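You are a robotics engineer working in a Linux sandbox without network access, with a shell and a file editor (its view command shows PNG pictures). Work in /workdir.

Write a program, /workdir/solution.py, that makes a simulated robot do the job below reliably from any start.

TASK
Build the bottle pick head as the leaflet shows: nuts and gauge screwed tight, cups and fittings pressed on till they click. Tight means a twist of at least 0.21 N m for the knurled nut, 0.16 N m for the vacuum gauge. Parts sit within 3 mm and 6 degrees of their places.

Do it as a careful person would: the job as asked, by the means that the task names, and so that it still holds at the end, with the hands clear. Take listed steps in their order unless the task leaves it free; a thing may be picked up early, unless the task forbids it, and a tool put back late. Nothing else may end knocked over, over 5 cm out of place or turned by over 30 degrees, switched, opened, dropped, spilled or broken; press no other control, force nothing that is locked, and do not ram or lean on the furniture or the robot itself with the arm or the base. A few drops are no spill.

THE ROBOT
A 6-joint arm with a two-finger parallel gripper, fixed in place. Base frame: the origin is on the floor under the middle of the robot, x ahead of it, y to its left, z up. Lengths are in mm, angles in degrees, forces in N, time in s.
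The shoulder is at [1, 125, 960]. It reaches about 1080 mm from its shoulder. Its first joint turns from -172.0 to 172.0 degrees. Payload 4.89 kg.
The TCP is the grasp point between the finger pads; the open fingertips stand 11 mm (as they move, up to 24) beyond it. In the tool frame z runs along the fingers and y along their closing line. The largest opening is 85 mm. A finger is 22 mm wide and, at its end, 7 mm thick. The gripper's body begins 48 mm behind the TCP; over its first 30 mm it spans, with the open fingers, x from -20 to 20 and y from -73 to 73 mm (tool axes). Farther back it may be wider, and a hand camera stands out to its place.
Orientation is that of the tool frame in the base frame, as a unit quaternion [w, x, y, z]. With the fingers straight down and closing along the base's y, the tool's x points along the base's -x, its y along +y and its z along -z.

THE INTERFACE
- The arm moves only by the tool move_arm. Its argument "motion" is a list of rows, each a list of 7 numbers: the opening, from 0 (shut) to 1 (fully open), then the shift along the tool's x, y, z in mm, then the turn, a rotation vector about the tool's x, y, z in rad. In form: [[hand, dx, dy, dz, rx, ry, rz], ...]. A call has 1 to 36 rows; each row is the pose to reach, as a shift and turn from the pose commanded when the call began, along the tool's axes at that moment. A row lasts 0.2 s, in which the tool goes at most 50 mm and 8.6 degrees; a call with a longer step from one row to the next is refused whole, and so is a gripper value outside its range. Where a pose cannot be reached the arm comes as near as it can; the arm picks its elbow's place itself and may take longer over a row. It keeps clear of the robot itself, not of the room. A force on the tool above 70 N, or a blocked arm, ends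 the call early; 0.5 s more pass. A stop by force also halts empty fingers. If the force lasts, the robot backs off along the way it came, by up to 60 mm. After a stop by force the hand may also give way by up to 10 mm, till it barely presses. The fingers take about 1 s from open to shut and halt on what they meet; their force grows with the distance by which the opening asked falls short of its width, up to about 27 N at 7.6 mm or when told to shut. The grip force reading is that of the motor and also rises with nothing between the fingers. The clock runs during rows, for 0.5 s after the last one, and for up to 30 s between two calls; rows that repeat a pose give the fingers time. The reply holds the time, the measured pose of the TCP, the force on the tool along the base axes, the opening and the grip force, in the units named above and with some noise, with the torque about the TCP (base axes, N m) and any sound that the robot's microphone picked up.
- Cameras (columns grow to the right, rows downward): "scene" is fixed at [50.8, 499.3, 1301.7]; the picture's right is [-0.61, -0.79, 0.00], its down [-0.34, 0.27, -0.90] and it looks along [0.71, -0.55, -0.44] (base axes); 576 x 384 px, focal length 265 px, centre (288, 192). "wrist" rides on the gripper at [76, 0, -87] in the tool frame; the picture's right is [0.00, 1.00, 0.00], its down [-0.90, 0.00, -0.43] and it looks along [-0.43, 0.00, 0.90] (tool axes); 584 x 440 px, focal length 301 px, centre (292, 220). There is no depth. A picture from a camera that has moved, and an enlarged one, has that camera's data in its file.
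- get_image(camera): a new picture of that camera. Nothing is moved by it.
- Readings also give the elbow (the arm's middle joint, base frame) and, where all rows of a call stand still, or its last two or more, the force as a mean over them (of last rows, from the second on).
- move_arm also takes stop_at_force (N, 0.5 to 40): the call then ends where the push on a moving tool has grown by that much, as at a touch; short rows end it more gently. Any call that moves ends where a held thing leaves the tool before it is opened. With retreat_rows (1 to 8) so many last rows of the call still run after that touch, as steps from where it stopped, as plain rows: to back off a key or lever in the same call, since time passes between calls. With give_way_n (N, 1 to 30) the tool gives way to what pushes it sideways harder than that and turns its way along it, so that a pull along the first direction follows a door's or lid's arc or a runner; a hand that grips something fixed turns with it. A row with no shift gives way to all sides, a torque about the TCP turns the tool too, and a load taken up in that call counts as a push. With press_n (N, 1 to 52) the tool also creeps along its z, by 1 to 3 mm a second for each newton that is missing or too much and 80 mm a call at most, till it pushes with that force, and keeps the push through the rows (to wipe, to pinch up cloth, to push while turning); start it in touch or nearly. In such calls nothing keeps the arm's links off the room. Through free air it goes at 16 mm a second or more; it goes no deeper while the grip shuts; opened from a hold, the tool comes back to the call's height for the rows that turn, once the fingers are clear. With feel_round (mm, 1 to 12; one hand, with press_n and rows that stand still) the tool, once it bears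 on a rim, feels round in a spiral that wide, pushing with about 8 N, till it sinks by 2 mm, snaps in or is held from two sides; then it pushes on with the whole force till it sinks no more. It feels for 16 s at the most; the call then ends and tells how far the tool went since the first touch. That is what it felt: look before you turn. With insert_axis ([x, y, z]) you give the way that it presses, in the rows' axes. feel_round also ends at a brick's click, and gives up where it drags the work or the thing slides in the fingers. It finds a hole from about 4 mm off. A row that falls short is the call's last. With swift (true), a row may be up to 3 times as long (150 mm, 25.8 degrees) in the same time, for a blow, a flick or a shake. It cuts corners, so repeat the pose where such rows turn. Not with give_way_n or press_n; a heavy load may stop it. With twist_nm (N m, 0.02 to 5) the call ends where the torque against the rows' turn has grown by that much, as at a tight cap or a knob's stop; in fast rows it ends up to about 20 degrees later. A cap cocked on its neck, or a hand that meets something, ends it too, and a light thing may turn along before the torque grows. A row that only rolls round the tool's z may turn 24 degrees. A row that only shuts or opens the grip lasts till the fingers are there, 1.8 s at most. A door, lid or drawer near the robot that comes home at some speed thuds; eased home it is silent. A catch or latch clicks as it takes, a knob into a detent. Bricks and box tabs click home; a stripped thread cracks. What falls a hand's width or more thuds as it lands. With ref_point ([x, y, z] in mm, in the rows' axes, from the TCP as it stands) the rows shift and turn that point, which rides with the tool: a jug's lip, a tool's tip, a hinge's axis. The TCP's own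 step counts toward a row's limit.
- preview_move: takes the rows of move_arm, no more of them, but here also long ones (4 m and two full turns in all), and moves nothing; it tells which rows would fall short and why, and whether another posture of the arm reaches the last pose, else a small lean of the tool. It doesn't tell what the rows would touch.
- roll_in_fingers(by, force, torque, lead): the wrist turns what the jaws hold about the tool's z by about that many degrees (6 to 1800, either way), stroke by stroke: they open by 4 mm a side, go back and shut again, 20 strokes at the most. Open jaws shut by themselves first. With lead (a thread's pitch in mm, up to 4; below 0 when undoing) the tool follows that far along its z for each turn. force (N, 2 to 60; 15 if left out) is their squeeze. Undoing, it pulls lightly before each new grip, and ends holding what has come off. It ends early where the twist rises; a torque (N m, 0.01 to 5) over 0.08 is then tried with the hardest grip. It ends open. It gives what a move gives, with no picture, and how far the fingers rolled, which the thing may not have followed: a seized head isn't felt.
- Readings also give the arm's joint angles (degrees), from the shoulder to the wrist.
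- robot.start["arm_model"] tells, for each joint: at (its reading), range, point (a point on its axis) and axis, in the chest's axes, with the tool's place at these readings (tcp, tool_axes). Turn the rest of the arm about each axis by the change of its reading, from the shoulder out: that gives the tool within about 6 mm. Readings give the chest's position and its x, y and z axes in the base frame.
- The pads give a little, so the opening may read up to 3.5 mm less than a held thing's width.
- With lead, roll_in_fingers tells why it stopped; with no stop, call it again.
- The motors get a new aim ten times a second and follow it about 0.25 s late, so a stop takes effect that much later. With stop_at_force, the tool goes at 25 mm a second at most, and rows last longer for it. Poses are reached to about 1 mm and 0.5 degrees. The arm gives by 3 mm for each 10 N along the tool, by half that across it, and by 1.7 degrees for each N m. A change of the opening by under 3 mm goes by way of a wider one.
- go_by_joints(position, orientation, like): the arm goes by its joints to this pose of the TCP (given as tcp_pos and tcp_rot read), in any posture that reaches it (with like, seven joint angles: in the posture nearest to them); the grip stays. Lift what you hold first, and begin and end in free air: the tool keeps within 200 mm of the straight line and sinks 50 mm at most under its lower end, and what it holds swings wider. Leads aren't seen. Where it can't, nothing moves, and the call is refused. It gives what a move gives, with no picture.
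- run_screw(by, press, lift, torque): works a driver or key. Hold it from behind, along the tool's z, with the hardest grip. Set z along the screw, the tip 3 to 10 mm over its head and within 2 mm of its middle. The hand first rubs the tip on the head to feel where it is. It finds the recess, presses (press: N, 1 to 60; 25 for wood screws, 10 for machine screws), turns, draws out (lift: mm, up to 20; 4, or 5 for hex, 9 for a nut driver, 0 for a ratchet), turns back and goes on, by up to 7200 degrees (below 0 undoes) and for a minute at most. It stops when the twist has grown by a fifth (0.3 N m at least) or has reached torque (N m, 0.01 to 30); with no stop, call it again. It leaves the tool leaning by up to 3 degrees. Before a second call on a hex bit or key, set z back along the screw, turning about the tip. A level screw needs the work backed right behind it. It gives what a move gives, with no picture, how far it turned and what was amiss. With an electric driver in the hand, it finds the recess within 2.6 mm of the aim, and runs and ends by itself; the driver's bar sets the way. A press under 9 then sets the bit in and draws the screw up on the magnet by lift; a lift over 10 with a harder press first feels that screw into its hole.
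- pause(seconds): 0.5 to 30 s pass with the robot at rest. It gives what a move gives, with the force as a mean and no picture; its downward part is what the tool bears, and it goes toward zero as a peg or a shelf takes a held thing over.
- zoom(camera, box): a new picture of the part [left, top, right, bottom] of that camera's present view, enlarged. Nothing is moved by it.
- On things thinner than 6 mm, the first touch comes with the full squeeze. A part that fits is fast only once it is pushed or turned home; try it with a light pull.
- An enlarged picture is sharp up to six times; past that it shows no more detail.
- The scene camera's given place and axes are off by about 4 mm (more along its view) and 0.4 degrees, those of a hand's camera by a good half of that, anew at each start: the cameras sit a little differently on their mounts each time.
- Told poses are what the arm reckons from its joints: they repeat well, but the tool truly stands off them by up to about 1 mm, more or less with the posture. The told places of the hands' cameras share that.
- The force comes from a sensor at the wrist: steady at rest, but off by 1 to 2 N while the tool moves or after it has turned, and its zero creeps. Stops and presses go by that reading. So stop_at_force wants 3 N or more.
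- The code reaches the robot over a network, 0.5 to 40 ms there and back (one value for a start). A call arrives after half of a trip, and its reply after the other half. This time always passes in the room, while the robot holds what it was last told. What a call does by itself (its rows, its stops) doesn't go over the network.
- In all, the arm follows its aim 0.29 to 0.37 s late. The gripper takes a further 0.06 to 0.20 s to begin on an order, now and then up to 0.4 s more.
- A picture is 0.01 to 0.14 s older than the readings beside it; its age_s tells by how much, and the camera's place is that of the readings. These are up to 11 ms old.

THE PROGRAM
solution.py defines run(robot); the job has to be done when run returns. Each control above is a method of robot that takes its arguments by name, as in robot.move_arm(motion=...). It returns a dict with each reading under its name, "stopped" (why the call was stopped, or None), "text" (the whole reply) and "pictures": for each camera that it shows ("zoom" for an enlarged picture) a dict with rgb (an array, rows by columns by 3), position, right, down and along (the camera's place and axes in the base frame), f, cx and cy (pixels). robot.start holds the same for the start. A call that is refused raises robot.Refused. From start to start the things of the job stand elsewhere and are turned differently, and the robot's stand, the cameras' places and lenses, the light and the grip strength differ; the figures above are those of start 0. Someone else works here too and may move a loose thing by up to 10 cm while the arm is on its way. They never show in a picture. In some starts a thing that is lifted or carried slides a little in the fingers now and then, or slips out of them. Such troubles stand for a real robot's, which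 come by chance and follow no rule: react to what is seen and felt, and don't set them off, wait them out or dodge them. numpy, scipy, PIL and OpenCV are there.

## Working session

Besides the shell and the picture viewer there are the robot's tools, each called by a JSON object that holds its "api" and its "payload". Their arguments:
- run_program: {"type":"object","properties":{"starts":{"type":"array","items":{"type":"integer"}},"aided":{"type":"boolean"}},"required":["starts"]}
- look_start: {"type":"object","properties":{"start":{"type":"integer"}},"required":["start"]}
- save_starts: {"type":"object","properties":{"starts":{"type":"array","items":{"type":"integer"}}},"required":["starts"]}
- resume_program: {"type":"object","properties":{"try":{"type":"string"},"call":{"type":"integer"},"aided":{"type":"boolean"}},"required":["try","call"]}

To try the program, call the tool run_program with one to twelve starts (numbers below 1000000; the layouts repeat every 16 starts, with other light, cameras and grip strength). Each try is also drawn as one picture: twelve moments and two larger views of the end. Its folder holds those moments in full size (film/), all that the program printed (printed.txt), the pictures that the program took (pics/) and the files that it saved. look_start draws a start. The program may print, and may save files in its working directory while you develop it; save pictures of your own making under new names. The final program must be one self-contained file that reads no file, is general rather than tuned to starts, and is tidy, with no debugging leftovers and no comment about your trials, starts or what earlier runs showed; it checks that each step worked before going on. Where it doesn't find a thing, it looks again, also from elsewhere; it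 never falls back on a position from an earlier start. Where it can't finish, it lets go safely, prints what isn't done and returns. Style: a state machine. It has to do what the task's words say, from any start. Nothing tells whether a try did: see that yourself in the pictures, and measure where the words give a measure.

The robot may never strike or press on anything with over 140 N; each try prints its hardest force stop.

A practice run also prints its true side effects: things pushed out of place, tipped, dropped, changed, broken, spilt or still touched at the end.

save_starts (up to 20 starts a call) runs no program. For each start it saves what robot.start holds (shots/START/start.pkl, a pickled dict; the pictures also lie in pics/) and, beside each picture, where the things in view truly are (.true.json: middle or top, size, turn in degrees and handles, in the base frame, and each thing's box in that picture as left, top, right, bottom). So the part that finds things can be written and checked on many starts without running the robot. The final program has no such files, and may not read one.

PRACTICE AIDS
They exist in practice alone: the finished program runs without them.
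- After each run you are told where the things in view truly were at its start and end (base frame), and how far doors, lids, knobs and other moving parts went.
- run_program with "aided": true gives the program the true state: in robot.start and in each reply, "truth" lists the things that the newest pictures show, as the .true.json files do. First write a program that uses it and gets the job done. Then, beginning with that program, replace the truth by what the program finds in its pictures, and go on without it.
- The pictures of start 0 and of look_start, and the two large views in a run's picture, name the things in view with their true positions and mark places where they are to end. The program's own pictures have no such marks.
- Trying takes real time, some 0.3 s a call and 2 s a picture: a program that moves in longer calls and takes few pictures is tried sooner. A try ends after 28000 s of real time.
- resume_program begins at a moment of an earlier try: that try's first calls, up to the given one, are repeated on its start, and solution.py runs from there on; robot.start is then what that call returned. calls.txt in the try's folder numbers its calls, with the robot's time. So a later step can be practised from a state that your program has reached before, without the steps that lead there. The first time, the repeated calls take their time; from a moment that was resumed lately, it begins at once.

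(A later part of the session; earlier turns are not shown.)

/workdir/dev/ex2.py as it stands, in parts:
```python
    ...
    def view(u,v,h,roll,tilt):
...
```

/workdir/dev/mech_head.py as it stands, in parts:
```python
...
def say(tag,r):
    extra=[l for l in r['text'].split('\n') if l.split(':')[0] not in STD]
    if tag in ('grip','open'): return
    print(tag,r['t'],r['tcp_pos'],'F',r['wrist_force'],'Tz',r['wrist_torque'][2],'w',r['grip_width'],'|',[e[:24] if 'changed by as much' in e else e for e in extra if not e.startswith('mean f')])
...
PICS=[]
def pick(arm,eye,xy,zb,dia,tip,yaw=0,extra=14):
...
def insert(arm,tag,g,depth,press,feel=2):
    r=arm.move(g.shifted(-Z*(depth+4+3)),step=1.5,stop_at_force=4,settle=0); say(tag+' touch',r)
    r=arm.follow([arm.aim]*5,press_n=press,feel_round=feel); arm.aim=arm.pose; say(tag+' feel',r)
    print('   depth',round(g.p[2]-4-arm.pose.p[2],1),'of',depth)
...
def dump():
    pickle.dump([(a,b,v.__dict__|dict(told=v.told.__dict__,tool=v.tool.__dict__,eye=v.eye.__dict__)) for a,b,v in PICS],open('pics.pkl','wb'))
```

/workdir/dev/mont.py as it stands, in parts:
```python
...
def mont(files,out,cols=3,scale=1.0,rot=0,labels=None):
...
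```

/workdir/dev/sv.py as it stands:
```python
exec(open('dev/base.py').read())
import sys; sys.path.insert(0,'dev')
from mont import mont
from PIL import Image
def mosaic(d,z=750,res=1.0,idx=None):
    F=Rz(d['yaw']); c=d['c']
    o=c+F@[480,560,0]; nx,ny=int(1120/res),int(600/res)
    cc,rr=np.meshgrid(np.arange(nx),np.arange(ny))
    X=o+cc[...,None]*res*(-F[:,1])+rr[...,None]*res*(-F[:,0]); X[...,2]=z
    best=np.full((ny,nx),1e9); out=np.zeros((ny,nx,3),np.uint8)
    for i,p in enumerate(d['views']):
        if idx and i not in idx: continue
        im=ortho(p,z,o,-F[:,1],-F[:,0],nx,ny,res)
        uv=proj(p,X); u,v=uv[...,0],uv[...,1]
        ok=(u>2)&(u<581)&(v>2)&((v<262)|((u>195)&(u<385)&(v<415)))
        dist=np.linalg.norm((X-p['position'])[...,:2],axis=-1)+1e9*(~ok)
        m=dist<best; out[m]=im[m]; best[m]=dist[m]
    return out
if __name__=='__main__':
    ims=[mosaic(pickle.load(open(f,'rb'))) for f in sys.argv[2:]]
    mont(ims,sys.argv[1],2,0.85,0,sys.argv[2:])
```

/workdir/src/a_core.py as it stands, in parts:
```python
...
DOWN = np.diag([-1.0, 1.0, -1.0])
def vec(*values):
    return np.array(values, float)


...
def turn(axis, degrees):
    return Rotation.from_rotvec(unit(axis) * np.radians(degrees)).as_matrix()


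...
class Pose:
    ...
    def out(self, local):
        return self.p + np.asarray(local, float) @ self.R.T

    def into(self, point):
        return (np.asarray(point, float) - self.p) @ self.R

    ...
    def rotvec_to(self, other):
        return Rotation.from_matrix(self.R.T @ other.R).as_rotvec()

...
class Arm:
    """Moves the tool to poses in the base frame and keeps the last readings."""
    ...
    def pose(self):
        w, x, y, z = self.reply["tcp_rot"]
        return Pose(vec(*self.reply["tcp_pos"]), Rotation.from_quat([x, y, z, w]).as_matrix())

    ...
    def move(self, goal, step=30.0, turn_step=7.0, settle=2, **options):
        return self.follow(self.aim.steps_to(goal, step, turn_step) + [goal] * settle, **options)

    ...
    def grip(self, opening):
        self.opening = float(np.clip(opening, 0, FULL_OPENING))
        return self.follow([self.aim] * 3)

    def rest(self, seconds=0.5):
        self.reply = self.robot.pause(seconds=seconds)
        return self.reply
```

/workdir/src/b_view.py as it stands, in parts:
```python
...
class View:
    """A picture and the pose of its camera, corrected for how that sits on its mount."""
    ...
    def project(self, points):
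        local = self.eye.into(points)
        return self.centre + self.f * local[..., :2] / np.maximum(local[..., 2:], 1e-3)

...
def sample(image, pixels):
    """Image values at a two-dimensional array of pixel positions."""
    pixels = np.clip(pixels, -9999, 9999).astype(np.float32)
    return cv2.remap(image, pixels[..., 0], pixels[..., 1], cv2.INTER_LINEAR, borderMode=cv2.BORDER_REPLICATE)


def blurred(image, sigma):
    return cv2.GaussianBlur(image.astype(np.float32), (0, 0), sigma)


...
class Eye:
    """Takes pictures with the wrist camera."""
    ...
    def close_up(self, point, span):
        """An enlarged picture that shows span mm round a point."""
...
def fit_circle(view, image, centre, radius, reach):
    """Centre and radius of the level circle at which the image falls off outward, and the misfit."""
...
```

```bash
cd /workdir && cat dev/mech_head.py dev/ex5.py; cat dev/base.py
```

```text
import pickle
np.set_printoptions(suppress=True,linewidth=200,precision=2)
STD={'t','tcp_pos','tcp_rot','wrist_force','wrist_torque','grip_width','grasp_force','joint angles','elbow',"joints allow a turn about the tool's z of",'chest position','chest axes'}
def say(tag,r):
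    extra=[l for l in r['text'].split('\n') if l.split(':')[0] not in STD]
    if tag in ('grip','open'): return
    print(tag,r['t'],r['tcp_pos'],'F',r['wrist_force'],'Tz',r['wrist_torque'][2],'w',r['grip_width'],'|',[e[:24] if 'changed by as much' in e else e for e in extra if not e.startswith('mean f')])
def calib(arm,eye,rings):
    obs=[]
    for i,L in ((0,[(0,0,70),(-110,0,70),(0,0,170),(0,-25,80)]),(1,[(0,20,80),(110,0,70),(0,0,70)])):
        for roll,tilt,h in L:
            R=turn(Z,roll)@turn(Y,tilt)@DOWN
            arm.move(Pose(rings[i]-R[:,2]*h,R),settle=3)
            for j in (0,1):
                if j!=i and h<100: continue
                v=eye.close_up(rings[j],60)
                c,r,e=fit_circle(v,redness(v)*(2*j-1),rings[j],13.9,6)
                obs.append((j,v,v.project(c)))
    def res(x):
        o=[]
        for j,v,uv in obs:
            v.remount(x[:6]); P=x[6+3*j:9+3*j]
            o.append((v.project(P)-uv)/v.f*180)
        return np.r_[np.ravel(o),x[:3]*0.03,x[3:6]*0.4]
    x=least_squares(res,np.r_[np.zeros(6),rings[0],rings[1]]).x
    print('cal',x,res(x)[:-6].std())
    eye.mount=x[:6]
    b,r=x[6:9],x[9:12]
    return Pose((b+r)/2,turn(Z,heading(b-r)-90))
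PICS=[]
def pick(arm,eye,xy,zb,dia,tip,yaw=0,extra=14):
    R=turn(Z,yaw)@DOWN
    arm.opening=dia+extra
    P=Pose(vec(*xy,zb+tip+fingertip(dia)),R)
    arm.move(Pose(vec(*arm.aim.p[:2],930),arm.aim.R),settle=0)
    arm.move(Pose(vec(*xy,930),R),settle=0); arm.move(P.shifted(Z*35))
    PICS.append(('pre',dia,eye.close_up(vec(*xy,zb+tip),70)))
    r=arm.move(P,step=5,stop_at_force=6)
    if r['stopped']: say('DESC',r)
    say('grip',arm.grip(0))
    arm.move(P.shifted(Z*30),step=6,settle=0)
    arm.move(Pose(vec(*xy,960),R))
    return tip+fingertip(dia)
def hover(arm,eye,T,L,yaw=0,up=4):
    R=turn(Z,yaw)@DOWN
    arm.move(Pose(vec(*T[:2],960),R),settle=0)
    arm.move(Pose(T+Z*(L+30),R))
    PICS.append(('hand',L,eye.close_up(arm.pose.out([0,0,max(L-15,15)]),70)))
    g=Pose(T+Z*(L+up),R); arm.move(g,step=10); arm.trim(g)
    print('  hover err',arm.pose.p-g.p,'contact z',(T[2]+L).round(1))
    return g
def leave(arm,eye,dia,T):
    say('open',arm.grip(dia+12))
    arm.move(arm.aim.shifted(Z*50),step=10)
    PICS.append(('after',0,eye.close_up(T+Z*10,80)))
def truth(robot,T):
    r=robot.get_image(camera='wrist')
    for t in r.get('truth',[]):
        if norm(vec(*t['centre'][:2])-T[:2])<15: print('    TRUE',t['name'],t['centre'],t['tilt'],t['yaw'])

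def insert(arm,tag,g,depth,press,feel=2):
    r=arm.move(g.shifted(-Z*(depth+4+3)),step=1.5,stop_at_force=4,settle=0); say(tag+' touch',r)
    r=arm.follow([arm.aim]*5,press_n=press,feel_round=feel); arm.aim=arm.pose; say(tag+' feel',r)
    print('   depth',round(g.p[2]-4-arm.pose.p[2],1),'of',depth)
def bring(arm,xy,z,dia,to,yaw,tilt=-15):
    R=turn(Z,yaw)@turn(Y,tilt)@DOWN; arm.opening=dia+16
    arm.move(Pose(vec(*arm.aim.p[:2],930),arm.aim.R),settle=0)
    C=vec(*xy,z); P=Pose(C-R[:,2]*16,R)
    arm.move(P.shifted(Z*160)); arm.move(P.shifted(Z*30)); arm.move(P,step=5,stop_at_force=6); arm.grip(0); arm.move(P.shifted(Z*160))
    Q=P.shifted(vec(*to,z)-C); arm.move(Q.shifted(Z*160)); arm.move(Q.shifted(Z*5)); arm.move(Q.shifted(-Z*3),step=1,stop_at_force=3); arm.grip(dia+16); arm.move(Q.shifted(Z*50),step=10)
def dump():
    pickle.dump([(a,b,v.__dict__|dict(told=v.told.__dict__,tool=v.tool.__dict__,eye=v.eye.__dict__)) for a,b,v in PICS],open('pics.pkl','wb'))
def run(robot):
    arm=Arm(robot); eye=Eye(robot,arm)
    M=calib(arm,eye,[vec(720,235,792),vec(720,65,792)])
    try:
        bring(arm,(886,465),758,20,(600,450),25)
        bring(arm,(884,531),756,16,(600,510),30,-22)
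        for xy,zb,v in (((715,462),758,140),((600,450),740,-140)):
            L=pick(arm,eye,xy,zb,20,10)
            T=M.out([50,v,47.5]); g=hover(arm,eye,T,L)
            insert(arm,'sleeve',g,47.5,5)
            leave(arm,eye,20,T-Z*30); truth(robot,T)
        for xy,v,yaw,off in (((603,575),78,0,0),((788,339),26,90,0),((675,57),-26,0,0.7),((600,510),-78,0,-1.2)):
            L=pick(arm,eye,xy,740,16,8,yaw)
            T=M.out([50+off,v,0]); g=hover(arm,eye,T,L,90)
            insert(arm,'spring',g,4,5)
            leave(arm,eye,16,T); truth(robot,T)
        for xy,v in (((788,401),-78),((793,453),-26),((798,504.5),26),((803,556),78)):
            if v==78:
                R=turn(Z,30)@turn(Y,-12)@DOWN; arm.opening=26
                P=Pose(vec(*xy,744+68)-R[:,2]*12,R)
                arm.move(P.shifted(Z*130)); arm.move(P.shifted(Z*40)); arm.move(P,step=5,stop_at_force=6); arm.grip(0); arm.move(P.shifted(Z*30),step=5); arm.move(P.shifted(Z*140))
                T=M.out([50,v,21]); g=P.shifted(T+Z*4-vec(*xy,744)); arm.move(g.shifted(Z*60)); arm.move(g); arm.trim(g)
            else:
                L=pick(arm,eye,xy,744,12,54,90)
                T=M.out([50,v,21]); g=hover(arm,eye,T,L,90)
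            insert(arm,'stem',g,43,5)
            leave(arm,eye,12,T); truth(robot,T)
    finally:
        dump()
import numpy as np, pickle, json, time
import cv2
from scipy.spatial.transform import Rotation as Rot

def q2R(q): return Rot.from_quat([q[1],q[2],q[3],q[0]]).as_matrix()
def R2q(R):
    q=Rot.from_matrix(R).as_quat(); return [float(q[3]),float(q[0]),float(q[1]),float(q[2])]
def Rz(a): return Rot.from_euler('z',a,degrees=True).as_matrix()
def Ry(a): return Rot.from_euler('y',a,degrees=True).as_matrix()
def Rx(a): return Rot.from_euler('x',a,degrees=True).as_matrix()
DOWN=np.diag([-1.,1.,-1.])
CAM=np.array([76.,0,-87]); CAM_ALONG=np.array([-0.43,0,0.903])
def ray(p,u,v):
    d=p['along']+p['right']*(u-p['cx'])/p['f']+p['down']*(v-p['cy'])/p['f']; return d
def hit(p,u,v,z):
    d=ray(p,u,v); return p['position']+d*(z-p['position'][2])/d[2]
def proj(p,X):
    d=np.asarray(X,float)-p['position']; z=d@p['along']
    return np.stack([p['cx']+p['f']*(d@p['right'])/z,p['cy']+p['f']*(d@p['down'])/z],-1)

class Arm:
    def __init__(s,robot):
        s.r=robot; s.last=robot.start; s.hand=min(1,s.last['grip_width']/85); s.n=0
    @property
    def p(s): return np.array(s.last['tcp_pos'],float)
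    @property
    def R(s): return q2R(s.last['tcp_rot'])
    def rows(s,p,R,hand,step=40,astep=7):
        d=s.R.T@(np.asarray(p,float)-s.p); w=Rot.from_matrix(s.R.T@R).as_rotvec()
        n=int(max(1,np.ceil(np.linalg.norm(d)/step),np.ceil(np.degrees(np.linalg.norm(w))/astep)))
        return [[float(hand),*map(float,d*k/n),*map(float,w*k/n)] for k in range(1,n+1)]
    def go(s,p,R=None,hand=None,step=40,**kw):
        if R is None: R=s.R
        if hand is not None: s.hand=hand
        while True:
            rows=s.rows(p,R,s.hand,step)
            s.last=s.r.move_arm(motion=rows[:36],**kw)
            if len(rows)<=36 or s.last['stopped']: break
        return s.last
    def look(s,target,R,dist):
        c=np.asarray(target,float)-R@CAM_ALONG*dist
        return s.go(c-R@CAM,R)

def ortho(p,z,origin,ax,ay,nx,ny,res):
    """top view on plane z: pixel (col,row) -> origin+ax*col*res+ay*row*res"""
    c,r=np.meshgrid(np.arange(nx),np.arange(ny))
    X=np.zeros((ny,nx,3)); X[...,:2]=np.asarray(origin)[:2]+c[...,None]*res*np.asarray(ax)[:2]+r[...,None]*res*np.asarray(ay)[:2]; X[...,2]=z
    d=(X-p['position'])@p['along']
    uv=proj(p,X).astype(np.float32); uv[d<30]=-10
    return cv2.remap(p['rgb'],uv[...,0],uv[...,1],cv2.INTER_LINEAR)
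def find_bar(p):
    res=3; o=np.array([-1050.,-1050])
    im=ortho(p,760,o,[1,0],[0,1],700,700,res)
    h=cv2.cvtColor(im,cv2.COLOR_RGB2HSV)
    m=((h[...,0]>98)&(h[...,0]<122)&(h[...,1]>115)&(h[...,2]>45)).astype(np.uint8)
    m=cv2.morphologyEx(m,cv2.MORPH_CLOSE,np.ones((3,3),np.uint8))
    best=[]
    for ang in range(0,180,4):
        k=np.zeros((131,131),np.float32)
        yy,xx=np.mgrid[-65:66,-65:66]*res
        a=xx*np.cos(np.radians(ang))+yy*np.sin(np.radians(ang)); b=-xx*np.sin(np.radians(ang))+yy*np.cos(np.radians(ang))
        i=(abs(a)<160)&(abs(b)<14); e=(abs(a)<190)&(abs(b)<50)&~((abs(a)<170)&(abs(b)<24))
        k=(i/i.sum()-e/e.sum()).astype(np.float32)
        s=cv2.filter2D(m.astype(np.float32),-1,k)
        j=np.unravel_index(s.argmax(),s.shape)
        best.append((s[j],ang,o+np.array(j[::-1])*res))
    return max(best,key=lambda b:b[0])

BASE=np.array([60.,0,960])
LO=np.array([-170,-95,2,-66,-170,-175.]); HI=np.array([170,112,164,273,170,175.])
def ik(p,R):
    p=np.asarray(p,float); z=R[...,:,2]; x=R[...,:,0]
    W=p-242.2*z-BASE
    q1=np.arctan2(W[...,1],W[...,0])-np.arcsin(np.clip(134/np.hypot(W[...,0],W[...,1]),-1,1))
    u=np.stack([np.cos(q1),np.sin(q1),0*q1],-1); n=np.stack([-np.sin(q1),np.cos(q1),0*q1],-1)
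    e=np.cross(z,n); e/=np.linalg.norm(e,axis=-1,keepdims=True)
    P=W-100*e; r=(P*u).sum(-1); h=P[...,2]
    c=(r*r+h*h-425**2-392**2)/(2*425*392)
    q4=np.arccos(np.clip(c,-1,1))
    q2=np.arctan2(r,h)-np.arctan2(392*np.sin(q4),425+392*np.cos(q4))
    q5=q2+q4+np.pi/2-np.arctan2((e*u).sum(-1),e[...,2])
    q6=np.arccos((z*n).sum(-1))
    q7=np.arctan2((np.cross(-e,x)*z).sum(-1),(-e*x).sum(-1))
    return np.degrees(np.stack([q1,q2,q4,q5,q6,q7],-1))
def reach(p,R):
    q=ik(p,R); return bool(q[2]>15 and np.all(q>LO+3) and np.all(q<HI-3))

def chroma(im):
    f=im.astype(np.float32)+8
    return (f[...,0]-f[...,2])/(f[...,0]+f[...,2])
def find_rings(p,c,yaw):
    F=Rz(yaw); o=c+F@[0,-250,0]
    im=ortho(p,800,o,F[:,0],F[:,1],300,500,1.0)
    yy,xx=np.mgrid[-20:21,-20:21]; r=np.hypot(xx,yy); ang=np.arctan2(yy,xx)
    ch=chroma(im); resp=[]
    for k in range(6):
        sec=np.cos(ang-k*np.pi/3)>0.8
        a=(r>10)&(r<13.5)&sec
        for b in [(r>16)&(r<19)&sec,(r>5)&(r<7.5)&sec]:
            resp.append(cv2.filter2D(ch,-1,(a/a.sum()-b/b.sum()).astype(np.float32)))
    out=[]
    for s in (-1,1):
        m=np.min(s*np.array(resp),0); j=np.unravel_index(m.argmax(),m.shape)
        X=o+F@[j[1],j[0],0]; X[2]=800; out.append((X,m[j]))
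    return out
def zoom_at(robot,p,X,k):
    u,v=proj(p,X); w,h=292/k,220/k
    u=np.clip(u,w,584-w); v=np.clip(v,h,440-h)
    return robot.zoom(camera='wrist',box=[int(u-w),int(v-h),int(u+w),int(v+h)])
```

```bash
cd /workdir && cat runs/010_start0/printed.txt | cut -c1-220 | head -60; tail -3 runs/010_start0/calls.txt | cut -c1-300; ls runs/010_start0; cat dev/plane.py dev/showpics.py dev/mont.py
```

```text
cal [  0.9   -0.65  -2.13   0.14   0.18   0.02 720.15 236.23 792.56 720.19  66.16 792.83] 0.06624534931444144
  hover err [ 0.46 -0.4  -0.08] contact z 874.6
sleeve touch 110.1 [770.7, 290.7, 826.6] F [-0.5, -0.2, 4.7] Tz 0.01 w 18.7 | []
sleeve feel 114.4 [769.7, 289.8, 826.5] F [1.3, 1.4, 0.4] Tz 0.0 w 18.7 | ['the tool went since the first touch: [-0.9, -0.9, 0.0]', 'stopped in row 5: it sank and bears again, or is held from two sides; the commanded po
   depth 48.1 of 47.5
    TRUE spacer sleeve [769.0, 290.0, 806.0] 0 116.0
  hover err [0.4  0.3  0.82] contact z 874.6
sleeve touch 147.2 [770.5, 11.6, 873.9] F [0.1, 0.3, 0.1] Tz 0.0 w 18.7 | ['stopped in row 6: the fo']
sleeve feel 154.4 [769.7, 10.8, 826.8] F [-0.2, 0.0, 0.6] Tz -0.02 w 18.7 | ['the tool went since the first touch: [-0.7, -0.8, -46.8]', 'stopped in row 5: it sank and bears again, or is held from two sides; the commande
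   depth 47.8 of 47.5
    TRUE spacer sleeve [770.0, 10.0, 806.0] 0 -25.0
  hover err [ 0.25 -0.8   0.88] contact z 825.2
spring touch 191.5 [769.6, 229.0, 824.1] F [-0.4, 0.3, 0.8] Tz 0.01 w 15.3 | ['stopped in row 7: the fo']
spring feel 206.2 [768.8, 230.9, 819.9] F [0.4, -0.6, 0.3] Tz 0.0 w 15.3 | ['the tool went since the first touch: [-1.0, 1.9, -0.1]', 'stopped in row 5: it sank and bears again, or is held from two sides; the commanded p
   depth 5.3 of 4
    TRUE coil spring [769.0, 230.0, 800.0] 0 14.0
  hover err [-0.16  0.1   0.18] contact z 825.2
spring touch 230.8 [769.8, 177.3, 824.6] F [0.2, -0.2, 0.5] Tz 0.01 w 15.6 | ['stopped in row 7: the fo']
spring feel 238.3 [768.8, 175.6, 820.6] F [0.4, 0.4, -0.3] Tz 0.0 w 15.6 | ['the tool went since the first touch: [-1.2, -1.7, -3.9]', 'stopped in row 5: it sank and bears again, or is held from two sides; the commanded 
   depth 4.6 of 4
    TRUE coil spring [769.0, 175.0, 800.0] 0 153.0
  hover err [-0.58 -0.5  -0.52] contact z 825.2
spring touch 272.6 [770.6, 125.4, 825.2] F [0.1, 0.3, 0.6] Tz 0.0 w 15.6 | ['stopped in row 6: the fo']
spring feel 280.0 [768.9, 122.5, 821.2] F [1.3, 0.1, 0.6] Tz 0.01 w 15.6 | ['the tool went since the first touch: [-1.9, -3.0, -3.9]', 'stopped in row 5: it sank and bears again, or is held from two sides; the commanded 
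   depth 4.0 of 4
    TRUE coil spring [769.0, 123.0, 800.0] 0 -125.0
  hover err [ 0.11  0.1  -0.22] contact z 825.2
spring touch 309.2 [769.2, 73.3, 818.3] F [0.1, -0.4, 0.5] Tz -0.01 w 0.0 | []
spring feel 317.2 [773.3, 81.9, 815.7] F [-4.1, 0.8, 6.6] Tz -0.02 w 0.0 | ['the tool went since the first touch: [3.9, 8.4, 0.0]']
   depth 9.5 of 4
  hover err [ 0.01 -1.   -0.09] contact z 892.3
stem touch 355.7 [770.1, 71.8, 864.2] F [0.4, -0.8, -0.6] Tz 0.01 w 11.9 | ['stopped in row 25: the f']
stem feel 375.2 [769.2, 71.3, 845.8] F [2.8, 1.0, 3.0] Tz 0.01 w 11.9 | ['the tool went since the first touch: [-0.8, -0.8, -0.2]']
   depth 46.5 of 43
    TRUE cup stem [770.0, 71.0, 814.0] 0 -7.0
  hover err [ 0.42  0.4  -0.39] contact z 892.3
stem touch 408.2 [770.4, 125.7, 890.7] F [-0.1, 0.0, 0.3] Tz -0.01 w 11.9 | ['stopped in row 7: the fo']
stem feel 415.7 [770.2, 123.8, 848.0] F [0.1, -0.1, 0.6] Tz 0.0 w 11.9 | ['the tool went since the first touch: [-0.3, -2.0, -42.9]', 'stopped in row 5: it sank and bears again, or is held from two sides; the commanded p
   depth 44.3 of 43
    TRUE cup stem [770.0, 124.0, 816.0] 0 -6.0
    TRUE coil spring [770.0, 123.0, 800.0] 0 -125.0
  hover err [ 0.54 -0.2   0.01] contact z 892.3
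stem touch 453.5 [770.1, 176.8, 850.2] F [0.1, 0.1, 1.2] Tz 0.01 w 11.6 | ['stopped in row 33: the f']
stem feel 470.7 [770.8, 177.7, 850.2] F [-2.8, -2.0, 5.5] Tz 0.02 w 11.6 | ['the tool went since the first touch: [0.5, 0.9, -0.2]']
   depth 42.1 of 43
    TRUE coil spring [770.0, 176.0, 800.0] 0 150.0
    TRUE cup stem [770.0, 177.0, 816.0] 0 -10.0
stem touch 507.6 [767.7, 228.7, 849.7] F [0.2, -0.8, 0.4] Tz 0.05 w 11.6 | ['stopped in row 34: the f']
stem feel 524.9 [768.0, 228.6, 849.6] F [1.5, 0.8, 4.2] Tz 0.02 w 11.6 | ['the tool went since the first touch: [0.2, 0.0, -0.1]']
   depth 43.8 of 43
    TRUE coil spring [770.0, 229.0, 800.0] 0 15.0
    TRUE cup stem [770.0, 229.0, 816.0] 0 -4.0
252 529.0 s move_arm
253 529.0 s zoom
254 529.1 s get_image
calls.txt
film
film.png
pics
pics.pkl
printed.txt
solution.py
exec(open('dev/sv.py').read().split('if __name')[0])
def plane(p,O,ax,ay,xr,yr,ppm,grid=10):
    p=dict(p,cx=p['cx']-.5,cy=p['cy']-.5)
    xs=np.arange(xr[0],xr[1],1/ppm); ys=np.arange(yr[0],yr[1],1/ppm)
    X=np.asarray(O,float)+xs[None,:,None]*np.asarray(ax,float)+ys[:,None,None]*np.asarray(ay,float)
    uv=proj(p,X).astype(np.float32)
    im=cv2.remap(p['rgb'],uv[...,0],uv[...,1],cv2.INTER_CUBIC)
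    im=(255*(im/255.)**0.6).astype(np.uint8)
    ov=im.copy()
    for g in range(int(np.ceil(xr[0]/grid))*grid,xr[1],grid):
        c=int(round((g-xr[0])*ppm)); cv2.line(ov,(c,0),(c,9999),(0,255,0),1)
    for g in range(int(np.ceil(yr[0]/grid))*grid,yr[1],grid):
        c=int(round((g-yr[0])*ppm)); cv2.line(ov,(0,c),(9999,c),(0,255,0),1)
    im=cv2.addWeighted(im,0.7,ov,0.3,0)
    st=grid*(1 if grid*ppm>35 else 2)
    for g in range(int(np.ceil(xr[0]/st))*st,xr[1],st): cv2.putText(im,str(g),(int((g-xr[0])*ppm)+1,10),0,0.35,(255,0,255),1)
    for g in range(int(np.ceil(yr[0]/st))*st,yr[1],st): cv2.putText(im,str(g),(0,int((g-yr[0])*ppm)-1),0,0.35,(255,0,255),1)
    return im
def hcat(ims,out):
    H=max(i.shape[0] for i in ims)
    Image.fromarray(np.hstack([np.pad(i,((0,H-i.shape[0]),(0,4),(0,0))) for i in ims])).save(out)
import pickle,sys
sys.path.insert(0,'dev')
from mont import mont
d=pickle.load(open(sys.argv[1]+'/pics.pkl','rb'))
idx=[int(i) for i in sys.argv[4:]] or range(len(d))
mont([d[i][2]['rgb'] for i in idx],'tmp/m.png',int(sys.argv[2]),float(sys.argv[3]),180,[f'{i} {d[i][0]}' for i in idx])
import sys
from PIL import Image, ImageDraw
def mont(files,out,cols=3,scale=1.0,rot=0,labels=None):
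    ims=[(Image.open(f) if isinstance(f,str) else Image.fromarray(f)).convert('RGB') for f in files]
    ims=[im.rotate(rot) if rot else im for im in ims]
    w,h=int(ims[0].width*scale),int(ims[0].height*scale)
    rows=(len(ims)+cols-1)//cols
    M=Image.new('RGB',(w*cols,h*rows))
    for i,im in enumerate(ims):
        im=im.resize((w,h),Image.LANCZOS)
        lab=labels[i] if labels else (files[i].split('/')[-1] if isinstance(files[i],str) else str(i))
        d=ImageDraw.Draw(im); d.rectangle([0,0,6*len(lab)+4,12],fill='black'); d.text((2,0),lab,fill='yellow')
        M.paste(im,((i%cols)*w,(i//cols)*h))
    M.save(out)
if __name__=='__main__':
    mont(sys.argv[5:],sys.argv[1],int(sys.argv[2]),float(sys.argv[3]),int(sys.argv[4]))
```

View /workdir/start0/pics/000_scene.png

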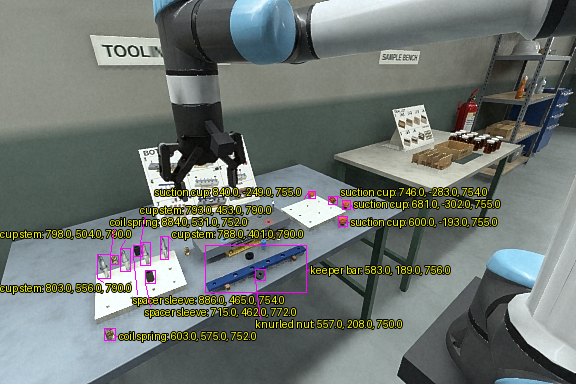

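```bash
cd /workdir && python - <<'E'
import re
s=open('src/a_core.py').read()
print(len(s))
import pickle
for n in (0,1,2,3,17):
    try:
        d=pickle.load(open(f'shots/{n}/start.pkl','rb'))
        print(n,d['chest position'],d['arm_model']['point'][0],d['arm_model']['range'], d['chest axes'])
    except Exception as e: print(e)
print(d.keys())
E
cat > dev/res_head.py <<'E'

def resume(robot):
    print('start keys',list(robot.start.keys()))
    st=dict(robot.pause(seconds=0.5)); st['pictures']=robot.get_image(camera='wrist')['pictures']
    st['arm_model']=dict(point=[[60,0,0]],range=[[-172,172],[-97,114],[0,0],[0,166],[-68,275],[-172,172],[-177,177]])
    robot.start=st
    arm=Arm(robot); eye=Eye(robot,arm); eye.mount=vec(0.9,-0.65,-2.13,0.14,0.18,0.02)
    return arm,eye
def show(robot,arm,tag,L):
    P=Pose(vec(248,347,1295+L),DOWN)
    arm.move(Pose(vec(*arm.aim.p[:2],1000),arm.aim.R),settle=0)
    arm.move(Pose(vec(450,300,1200),DOWN),settle=0)
    for yaw in (-38,):
        arm.move(Pose(P.p,turn(Z,yaw)@DOWN),settle=3)
        v=View(robot.get_image(camera='scene')['pictures']['scene'])
        u=v.project(arm.pose.out([0,0,L]))
        z=View(robot.zoom(camera='scene',box=[int(u[0]-48),int(u[1]-32),int(u[0]+48),int(u[1]+32)])['pictures']['zoom'])
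        PICS.append((tag,arm.pose.p,z))
    arm.move(Pose(vec(450,300,1200),DOWN),settle=0)
def put(arm,xy,z,dia,yaw=0):
    R=turn(Z,yaw)@DOWN
    arm.move(Pose(vec(*xy,950),R),settle=0); arm.move(Pose(vec(*xy,z+5),R)); say('put',arm.move(Pose(vec(*xy,z-3),R),step=1,stop_at_force=3)); arm.grip(dia+14); arm.move(Pose(vec(*xy,930),R))
E
cat > dev/ex6.py <<'E'

def run(robot):
    arm,eye=resume(robot)
    try:
        arm.move(Pose(vec(*arm.aim.p[:2],950),arm.aim.R))
        for xy,yaw,tilt in (((700,235),0,0),((700,65),0,0),((700,65),90,0),((700,65),-90,0),((500,-200),0,0),((600,450),0,0),((700,65),0,-25),((700,65),0,20)):
            arm.move(Pose(vec(*xy,950),turn(Z,yaw)@turn(Y,tilt)@DOWN),settle=3); a=arm.pose
            arm.rest(1); b=arm.pose; v=eye.close_up(arm.pose.out([0,0,30]),30); arm.rest(); c=arm.pose
            print(xy,yaw,tilt,'a-c',a.p-c.p,'b-c',b.p-c.p,'view-c',v.tool.p-c.p,'in tool',c.into(v.told.p),np.degrees(c.rotvec_to(v.tool)),'aim',c.p-arm.aim.p,np.degrees(arm.aim.rotvec_to(v.tool)))
        L=pick(arm,eye,(648,188),740,28,4,0); PICS.append(('nut',L,eye.close_up(arm.pose.out([0,0,20]),60))); show(robot,arm,'nut',L); put(arm,(600,450),740+L,28)
        L=pick(arm,eye,(656,129),740,17,24,0); PICS.append(('fit',L,eye.close_up(arm.pose.out([0,0,25]),70))); show(robot,arm,'fit',L-10); put(arm,(600,380),740+L,17)
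        arm.move(Pose(vec(925,105,930),DOWN)); arm.move(Pose(vec(925,105,850),DOWN),settle=3)
        v=eye.close_up(vec(925,105,778),70); PICS.append(('gauge',0,v))
        c,r,e=fit_circle(v,blurred(v.rgb,1)[...,1],vec(925,105,778),17,7); print('gauge',c,r,e)
        L=pick(arm,eye,c[:2],740,40,24,0); PICS.append(('gauge',L,eye.close_up(arm.pose.out([0,0,25]),70))); print(arm.width); show(robot,arm,'gauge',L-10); put(arm,(600,-60),740+L,40)
        for yaw,tilt in ((0,0),(90,0),(-90,0),(0,-30),(90,25)):
            R=turn(Z,yaw)@turn(Y,tilt)@DOWN; C=vec(557,208,750)
            arm.move(Pose(C-R[:,2]*90,R),settle=3); PICS.append(('lean',0,eye.close_up(C,60)))
    finally:
        dump()
E
cat src/a_core.py src/b_view.py dev/mech_head.py dev/res_head.py dev/ex6.py > solution.py
```

```text
6999
0 [-0.1, -0.0, 960.1] [60.0, 0.0, 0.0] [[-170.0, 170.0], [-95.0, 112.0], [0.0, 0.0], [2.0, 164.0], [-66.0, 273.0], [-170.0, 170.0], [-175.0, 175.0]] [[1.0, 0.0, 0.0], [0.0, 1.0, 0.0], [0.0, 0.0, 1.0]]
1 [-0.1, -0.0, 959.9] [60.0, 0.0, 0.0] [[-170.0, 170.0], [-95.0, 112.0], [0.0, 0.0], [2.0, 164.0], [-66.0, 273.0], [-170.0, 170.0], [-175.0, 175.0]] [[1.0, -0.0002, 0.0], [0.0002, 1.0, 0.0], [0.0, 0.0, 1.0]]
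2 [-0.1, -0.3, 959.9] [60.0, 0.0, 0.0] [[-170.0, 170.0], [-95.0, 112.0], [0.0, 0.0], [2.0, 164.0], [-66.0, 273.0], [-170.0, 170.0], [-175.0, 175.0]] [[1.0, -0.0002, 0.0], [0.0002, 1.0, 0.0], [0.0, 0.0, 1.0]]
3 [0.1, -0.2, 960.0] [60.0, 0.0, 0.0] [[-170.0, 170.0], [-95.0, 112.0], [0.0, 0.0], [2.0, 164.0], [-66.0, 273.0], [-170.0, 170.0], [-175.0, 175.0]] [[1.0, 0.0, 0.0], [0.0, 1.0, 0.0], [0.0, 0.0, 1.0]]
17 [0.0, 0.0, 960.0] [60.0, 0.0, 0.0] [[-170.0, 170.0], [-95.0, 112.0], [0.0, 0.0], [2.0, 164.0], [-66.0, 273.0], [-170.0, 170.0], [-175.0, 175.0]] [[1.0, -0.0002, 0.0], [0.0002, 1.0, 0.0], [0.0, 0.0, 1.0]]
dict_keys(['stopped', 'text', 't', 'tcp_pos', 'tcp_rot', 'wrist_force', 'wrist_torque', 'grip_width', 'grasp_force', 'joint angles', 'elbow', 'chest position', 'chest axes', 'pictures', 'arm_model'])
```

{"api": "resume_program", "payload": {"try": "010_start0", "call": 252, "aided": true}}

```text
start 0: the program ran to its end; ended at 716 s after 108 calls; force stops 0; side effects: none; picture: runs/011_start0/film.png
truly, at the start (base frame, mm): coil spring middle [603.0, 575.0, 752.0], turned -80.0 degrees; cup stem middle [803.0, 556.0, 790.0], turned -5.0 degrees; coil spring middle [788.0, 339.0, 752.0], turned 152.0 degrees; cup stem middle [798.0, 504.0, 790.0], turned -5.0 degrees; coil spring middle [884.0, 531.0, 752.0], turned 141.0 degrees; cup stem middle [793.0, 453.0, 790.0], turned -5.0 degrees; coil spring middle [675.0, 57.0, 752.0], turned 145.0 degrees; cup stem middle [788.0, 401.0, 790.0], turned -5.0 degrees; spacer sleeve middle [886.0, 465.0, 754.0], turned -27.0 degrees; spacer sleeve middle [715.0, 462.0, 772.0], turned 118.0 degrees; keeper bar middle [583.0, 189.0, 756.0], turned -95.0 degrees; suction cup middle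 [681.0, -302.0, 755.0], turned 72.0 degrees; suction cup middle [746.0, -283.0, 754.0], turned -23.0 degrees; suction cup middle [600.0, -193.0, 755.0], turned -8.0 degrees; suction cup middle [840.0, -249.0, 755.0], turned 38.0 degrees; knurled nut middle [557.0, 208.0, 750.0], turned 120.0 degrees
truly, at the end (base frame, mm): coil spring middle [854.0, 458.0, 752.0], turned 141.0 degrees; spacer sleeve middle [770.0, 10.0, 806.0], turned -25.0 degrees; spacer sleeve middle [769.0, 290.0, 806.0], turned 116.0 degrees; keeper bar middle [583.0, 189.0, 756.0], turned -95.0 degrees; suction cup middle [681.0, -302.0, 755.0], turned 72.0 degrees; suction cup middle [746.0, -283.0, 754.0], turned -23.0 degrees; suction cup middle [600.0, -193.0, 755.0], turned -8.0 degrees; suction cup middle [840.0, -249.0, 755.0], turned 38.0 degrees; knurled nut middle [557.0, 208.0, 750.0], turned 120.0 degrees; blue air fitting middle [600.0, 379.0, 758.0], turned 95.0 degrees; knurled nut middle [599.0, 451.0, 747.0], turned -34.0 degrees; vacuum gauge middle [587.0, -61.0, 759.0], turned 15.0 degrees; keeper rest middle [583.0, 189.0, 746.0], turned -95.0 degrees; stem board middle [736.0, 484.0, 753.0], turned -95.0 degrees; cup board middle [730.0, -160.0, 753.0], turned -90.0 degrees
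start keys ['stopped', 'text', 't', 'tcp_pos', 'tcp_rot', 'wrist_force', 'mean force', 'wrist_torque', 'grip_width', 'grasp_force', 'joint angles', 'elbow', "joints allow a turn about the tool's z of", 'chest position', 'chest axes', 'truth', 'pictures', 'arm_model']
(700, 235) 0 0 a-c [0. 0. 0.] b-c [0.  0.  0.1] view-c [0.22 0.81 0.22] in tool [ 75.92   0.88 -87.24] [ 0.08 -0.1  -0.04] aim [ 1.  -0.6  0.7] [ 0.08 -0.1  -0.04]
(700, 65) 0 0 a-c [0. 0. 0.] b-c [0.  0.1 0. ] view-c [0.45 1.09 0.17] in tool [ 75.63   1.05 -87.25] [ 0.07 -0.05 -0.11] aim [ 0.  -0.6  1. ] [ 0.07 -0.05 -0.11]
(700, 65) 90 0 a-c [0. 0. 0.] b-c [0. 0. 0.] view-c [ 0.18  1.31 -0.  ] in tool [ 74.65  -0.19 -87.19] [ 0.03  0.03 -0.04] aim [ 0.  -0.7  0.9] [ 0.03  0.19 -0.21]
(700, 65) -90 0 a-c [0.  0.1 0. ] b-c [0. 0. 0.] view-c [0.19 0.7  0.4 ] in tool [ 76.85   0.05 -87.42] [-0.05 -0.1  -0.05] aim [ 0.3 -0.4  0.7] [-0.05 -0.1  -0.05]
(500, -200) 0 0 a-c [0.  0.  0.1] b-c [0.  0.  0.1] view-c [ 0.16  0.6  -0.04] in tool [ 75.85   0.57 -87.11] [ 0.02 -0.01 -0.04] aim [-0.3  0.6  0.5] [ 0.13 -0.24  0.07]
(600, 450) 0 0 a-c [-0.1  0.1  0. ] b-c [0. 0. 0.] view-c [0.57 0.71 0.07] in tool [ 75.45   0.6  -87.21] [-0.03 -0.01 -0.05] aim [ 1.  -0.1  0.6] [-0.03 -0.01 -0.05]
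(700, 65) 0 -25 a-c [0. 0. 0.] b-c [0. 0. 0.] view-c [0.35 1.04 0.27] in tool [ 75.54   0.92 -87.27] [-0.04  0.02 -0.04] aim [ 0.9 -0.6 -0.7] [-0.18  0.2  -0.13]
(700, 65) 0 20 a-c [0. 0. 0.] b-c [0. 0. 0.] view-c [ 0.35  0.92 -0.03] in tool [ 75.83   0.9  -87.09] [ 0.06 -0.11 -0.08] aim [ 1.  -0.2 -0.7] [ 0.06 -0.07 -0.08]
put 614.2 [599.9, 450.9, 767.5] F [-0.4, -0.7, 0.3] Tz 0.0 w 27.5 | ['stopped in row 8: the fo']
put 649.6 [599.9, 379.2, 788.2] F [-0.3, -0.2, 0.3] Tz 0.01 w 16.7 | ['stopped in row 9: the fo']
gauge [925.16 105.39 778.  ] 17.263602705406537 0.38128121576495566
40.1
put 690.6 [599.3, -61.0, 787.2] F [-0.3, -0.2, -0.3] Tz 0.0 w 39.4 | ['stopped in row 6: the fo']
```

```bash
cd /workdir
python - <<'E'
import pickle,sys
sys.path.insert(0,'dev')
from mont import mont
import numpy as np
d=pickle.load(open('runs/011_start0/pics.pkl','rb'))
print([(i,x[0],x[2]['rgb'].shape) for i,x in enumerate(d)])
ims=[(255*(x[2]['rgb']/255.)**0.7).astype(np.uint8) for x in d]
ims=[i if i.shape[0]!=440 else i[::-1,::-1].copy() for i in ims]
mont(ims,'tmp/m.png',4,0.7,0,[f'{i} {x[0]}' for i,x in enumerate(d)])
E
```

```text
[(0, 'pre', (440, 584, 3)), (1, 'nut', (440, 584, 3)), (2, 'nut', (384, 576, 3)), (3, 'pre', (440, 584, 3)), (4, 'fit', (440, 584, 3)), (5, 'fit', (384, 576, 3)), (6, 'gauge', (440, 584, 3)), (7, 'pre', (440, 584, 3)), (8, 'gauge', (440, 584, 3)), (9, 'gauge', (384, 576, 3)), (10, 'lean', (440, 584, 3)), (11, 'lean', (440, 584, 3)), (12, 'lean', (440, 584, 3)), (13, 'lean', (440, 584, 3)), (14, 'lean', (440, 584, 3))]
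```

View /workdir/tmp/m.png

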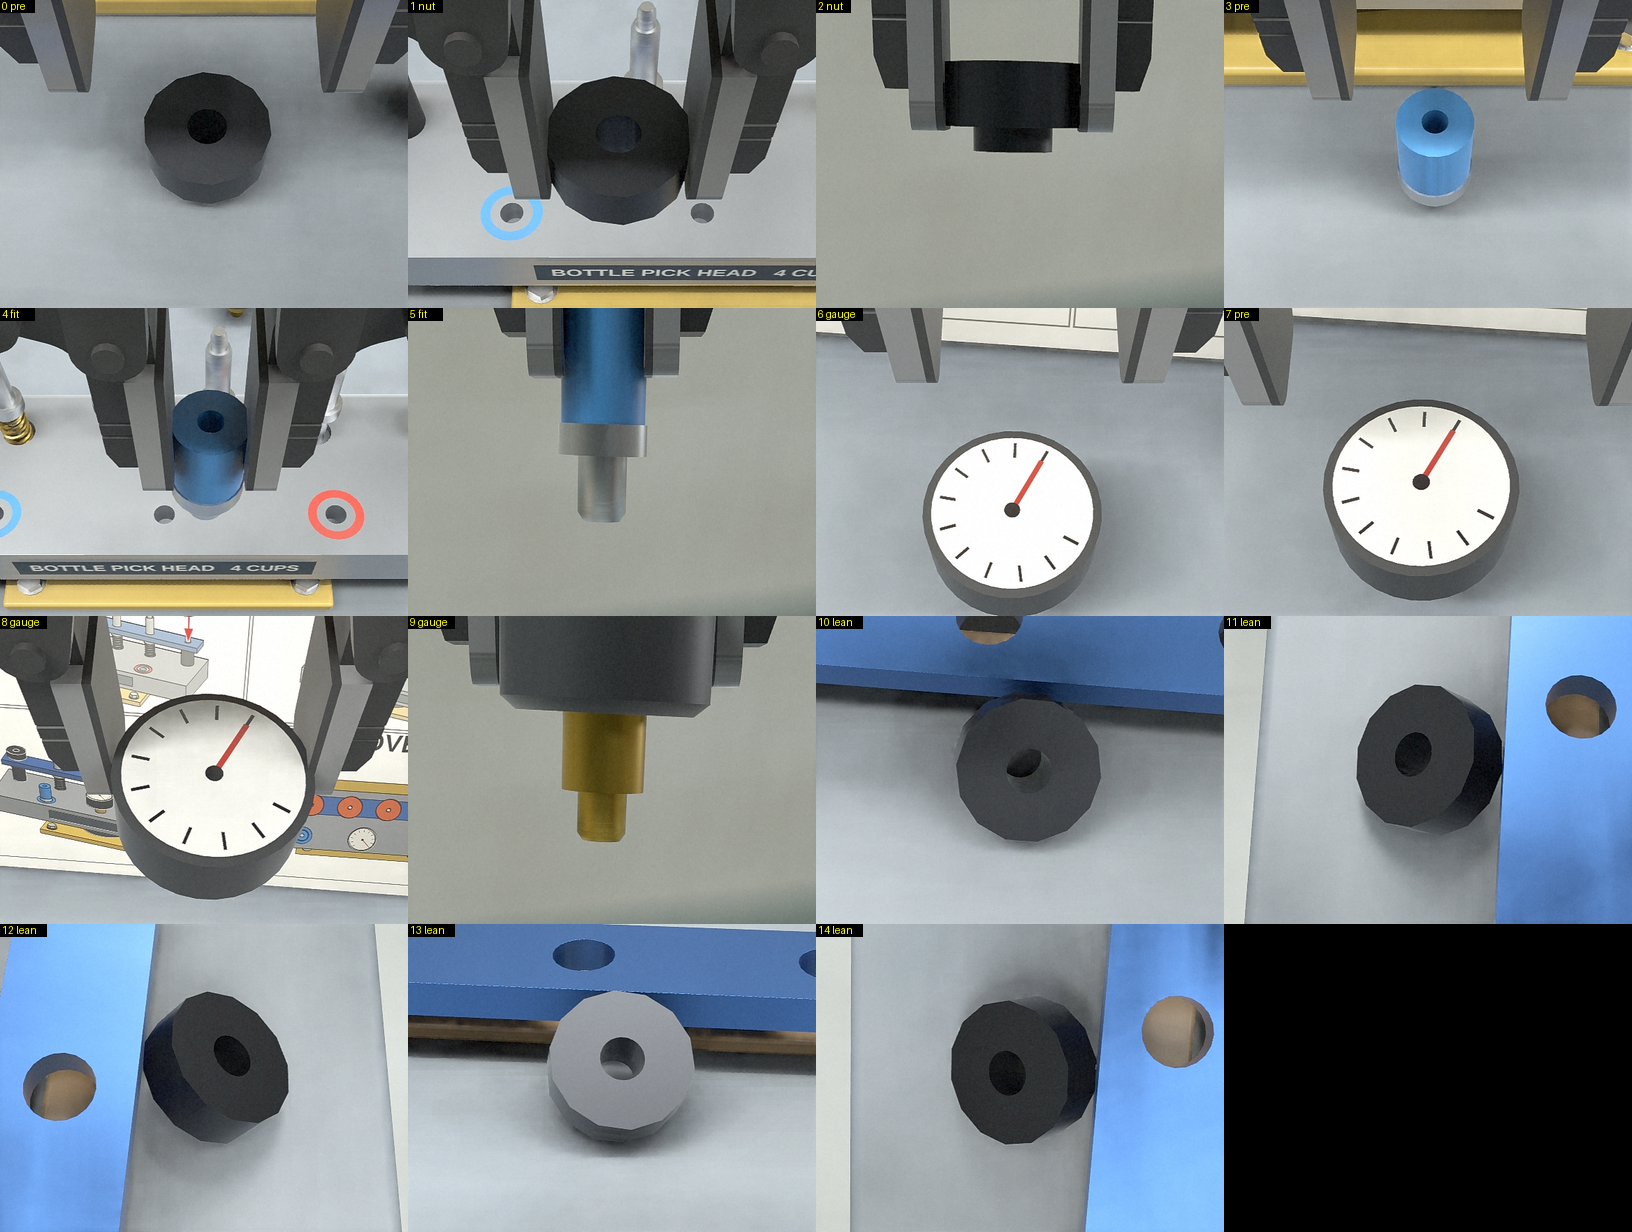

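```bash
cd /workdir && cat > dev/lib.py <<'E'
import sys,pickle,glob,os
sys.path.insert(0,'/workdir/dev')
for _f in sorted(glob.glob('/workdir/src/*.py')): exec(compile(open(_f).read(),_f,'exec'))
from mont import mont
from PIL import Image
np.set_printoptions(suppress=True,linewidth=200,precision=2)
def toview(d):
    v=View.__new__(View); v.__dict__.update(d)
    for k in ('told','tool','eye'): setattr(v,k,Pose(**d[k]))
    return v
def plane(v,O,ax,ay,xr,yr,ppm,grid=10,gam=0.6):
    xs=np.arange(xr[0],xr[1],1/ppm); ys=np.arange(yr[0],yr[1],1/ppm)
    P=np.asarray(O,float)+xs[None,:,None]*np.asarray(ax,float)+ys[:,None,None]*np.asarray(ay,float)
    im=sample(v.rgb,v.project(P))
    im=(255*(im/255.)**gam).astype(np.uint8)
    ov=im.copy()
    for g in range(int(np.ceil(xr[0]/grid))*grid,xr[1],grid):
        c=int(round((g-xr[0])*ppm)); cv2.line(ov,(c,0),(c,9999),(0,255,0),1)
    for g in range(int(np.ceil(yr[0]/grid))*grid,yr[1],grid):
        c=int(round((g-yr[0])*ppm)); cv2.line(ov,(0,c),(9999,c),(0,255,0),1)
    im=cv2.addWeighted(im,0.7,ov,0.3,0)
    st=grid*(1 if grid*ppm>35 else 2)
    for g in range(int(np.ceil(xr[0]/st))*st,xr[1],st): cv2.putText(im,str(g),(int((g-xr[0])*ppm)+1,10),0,0.35,(255,0,255),1)
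    for g in range(int(np.ceil(yr[0]/st))*st,yr[1],st): cv2.putText(im,str(g),(0,int((g-yr[0])*ppm)-1),0,0.35,(255,0,255),1)
    return im
def hcat(ims,out='tmp/m.png'):
    H=max(i.shape[0] for i in ims)
    Image.fromarray(np.hstack([np.pad(i,((0,H-i.shape[0]),(0,4),(0,0))) for i in ims])).save(out)
E
python - <<'E'
exec(open('dev/lib.py').read())
d=pickle.load(open('runs/011_start0/pics.pkl','rb'))
V=[toview(x[2]) for x in d]
v=V[8]; P=v.tool.out([0,0,8.6])
c,r,e=fit_circle(v,blurred(v.rgb,1)[...,1],P,17,7); print(v.tool.into(c),r,e)
c,r,e=fit_circle(v,blurred(v.rgb,1)[...,1],c,18,3); print(v.tool.into(c),r,e)
ims=[]
for i,s in ((2,27.7/137),(5,16.8/84),(9,40/211)):
    im=V[i].rgb; k=s*0.7*12
    im=cv2.resize(im,None,fx=k,fy=k,interpolation=cv2.INTER_CUBIC); im=(255*(im/255.)**0.5).astype(np.uint8)
    w=im.shape[1]//2; im=im[:,w-280:w+260].copy()
    for g in range(0,1000,24):
        im[g:g+1]=im[g:g+1]*0.7+np.array([0,70 if g%120 else 76,0 if g%120 else 76]); im[:,g:g+1]=im[:,g:g+1]*0.7+np.array([0,70,0 if g%120 else 76])
    ims.append(im)
hcat(ims)
E
```

```text
[-1.88  0.44  8.6 ] 18.241568063339642 0.3653121325182731
[-1.9   0.15  8.6 ] 17.971322906630878 0.3385113804490629
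```

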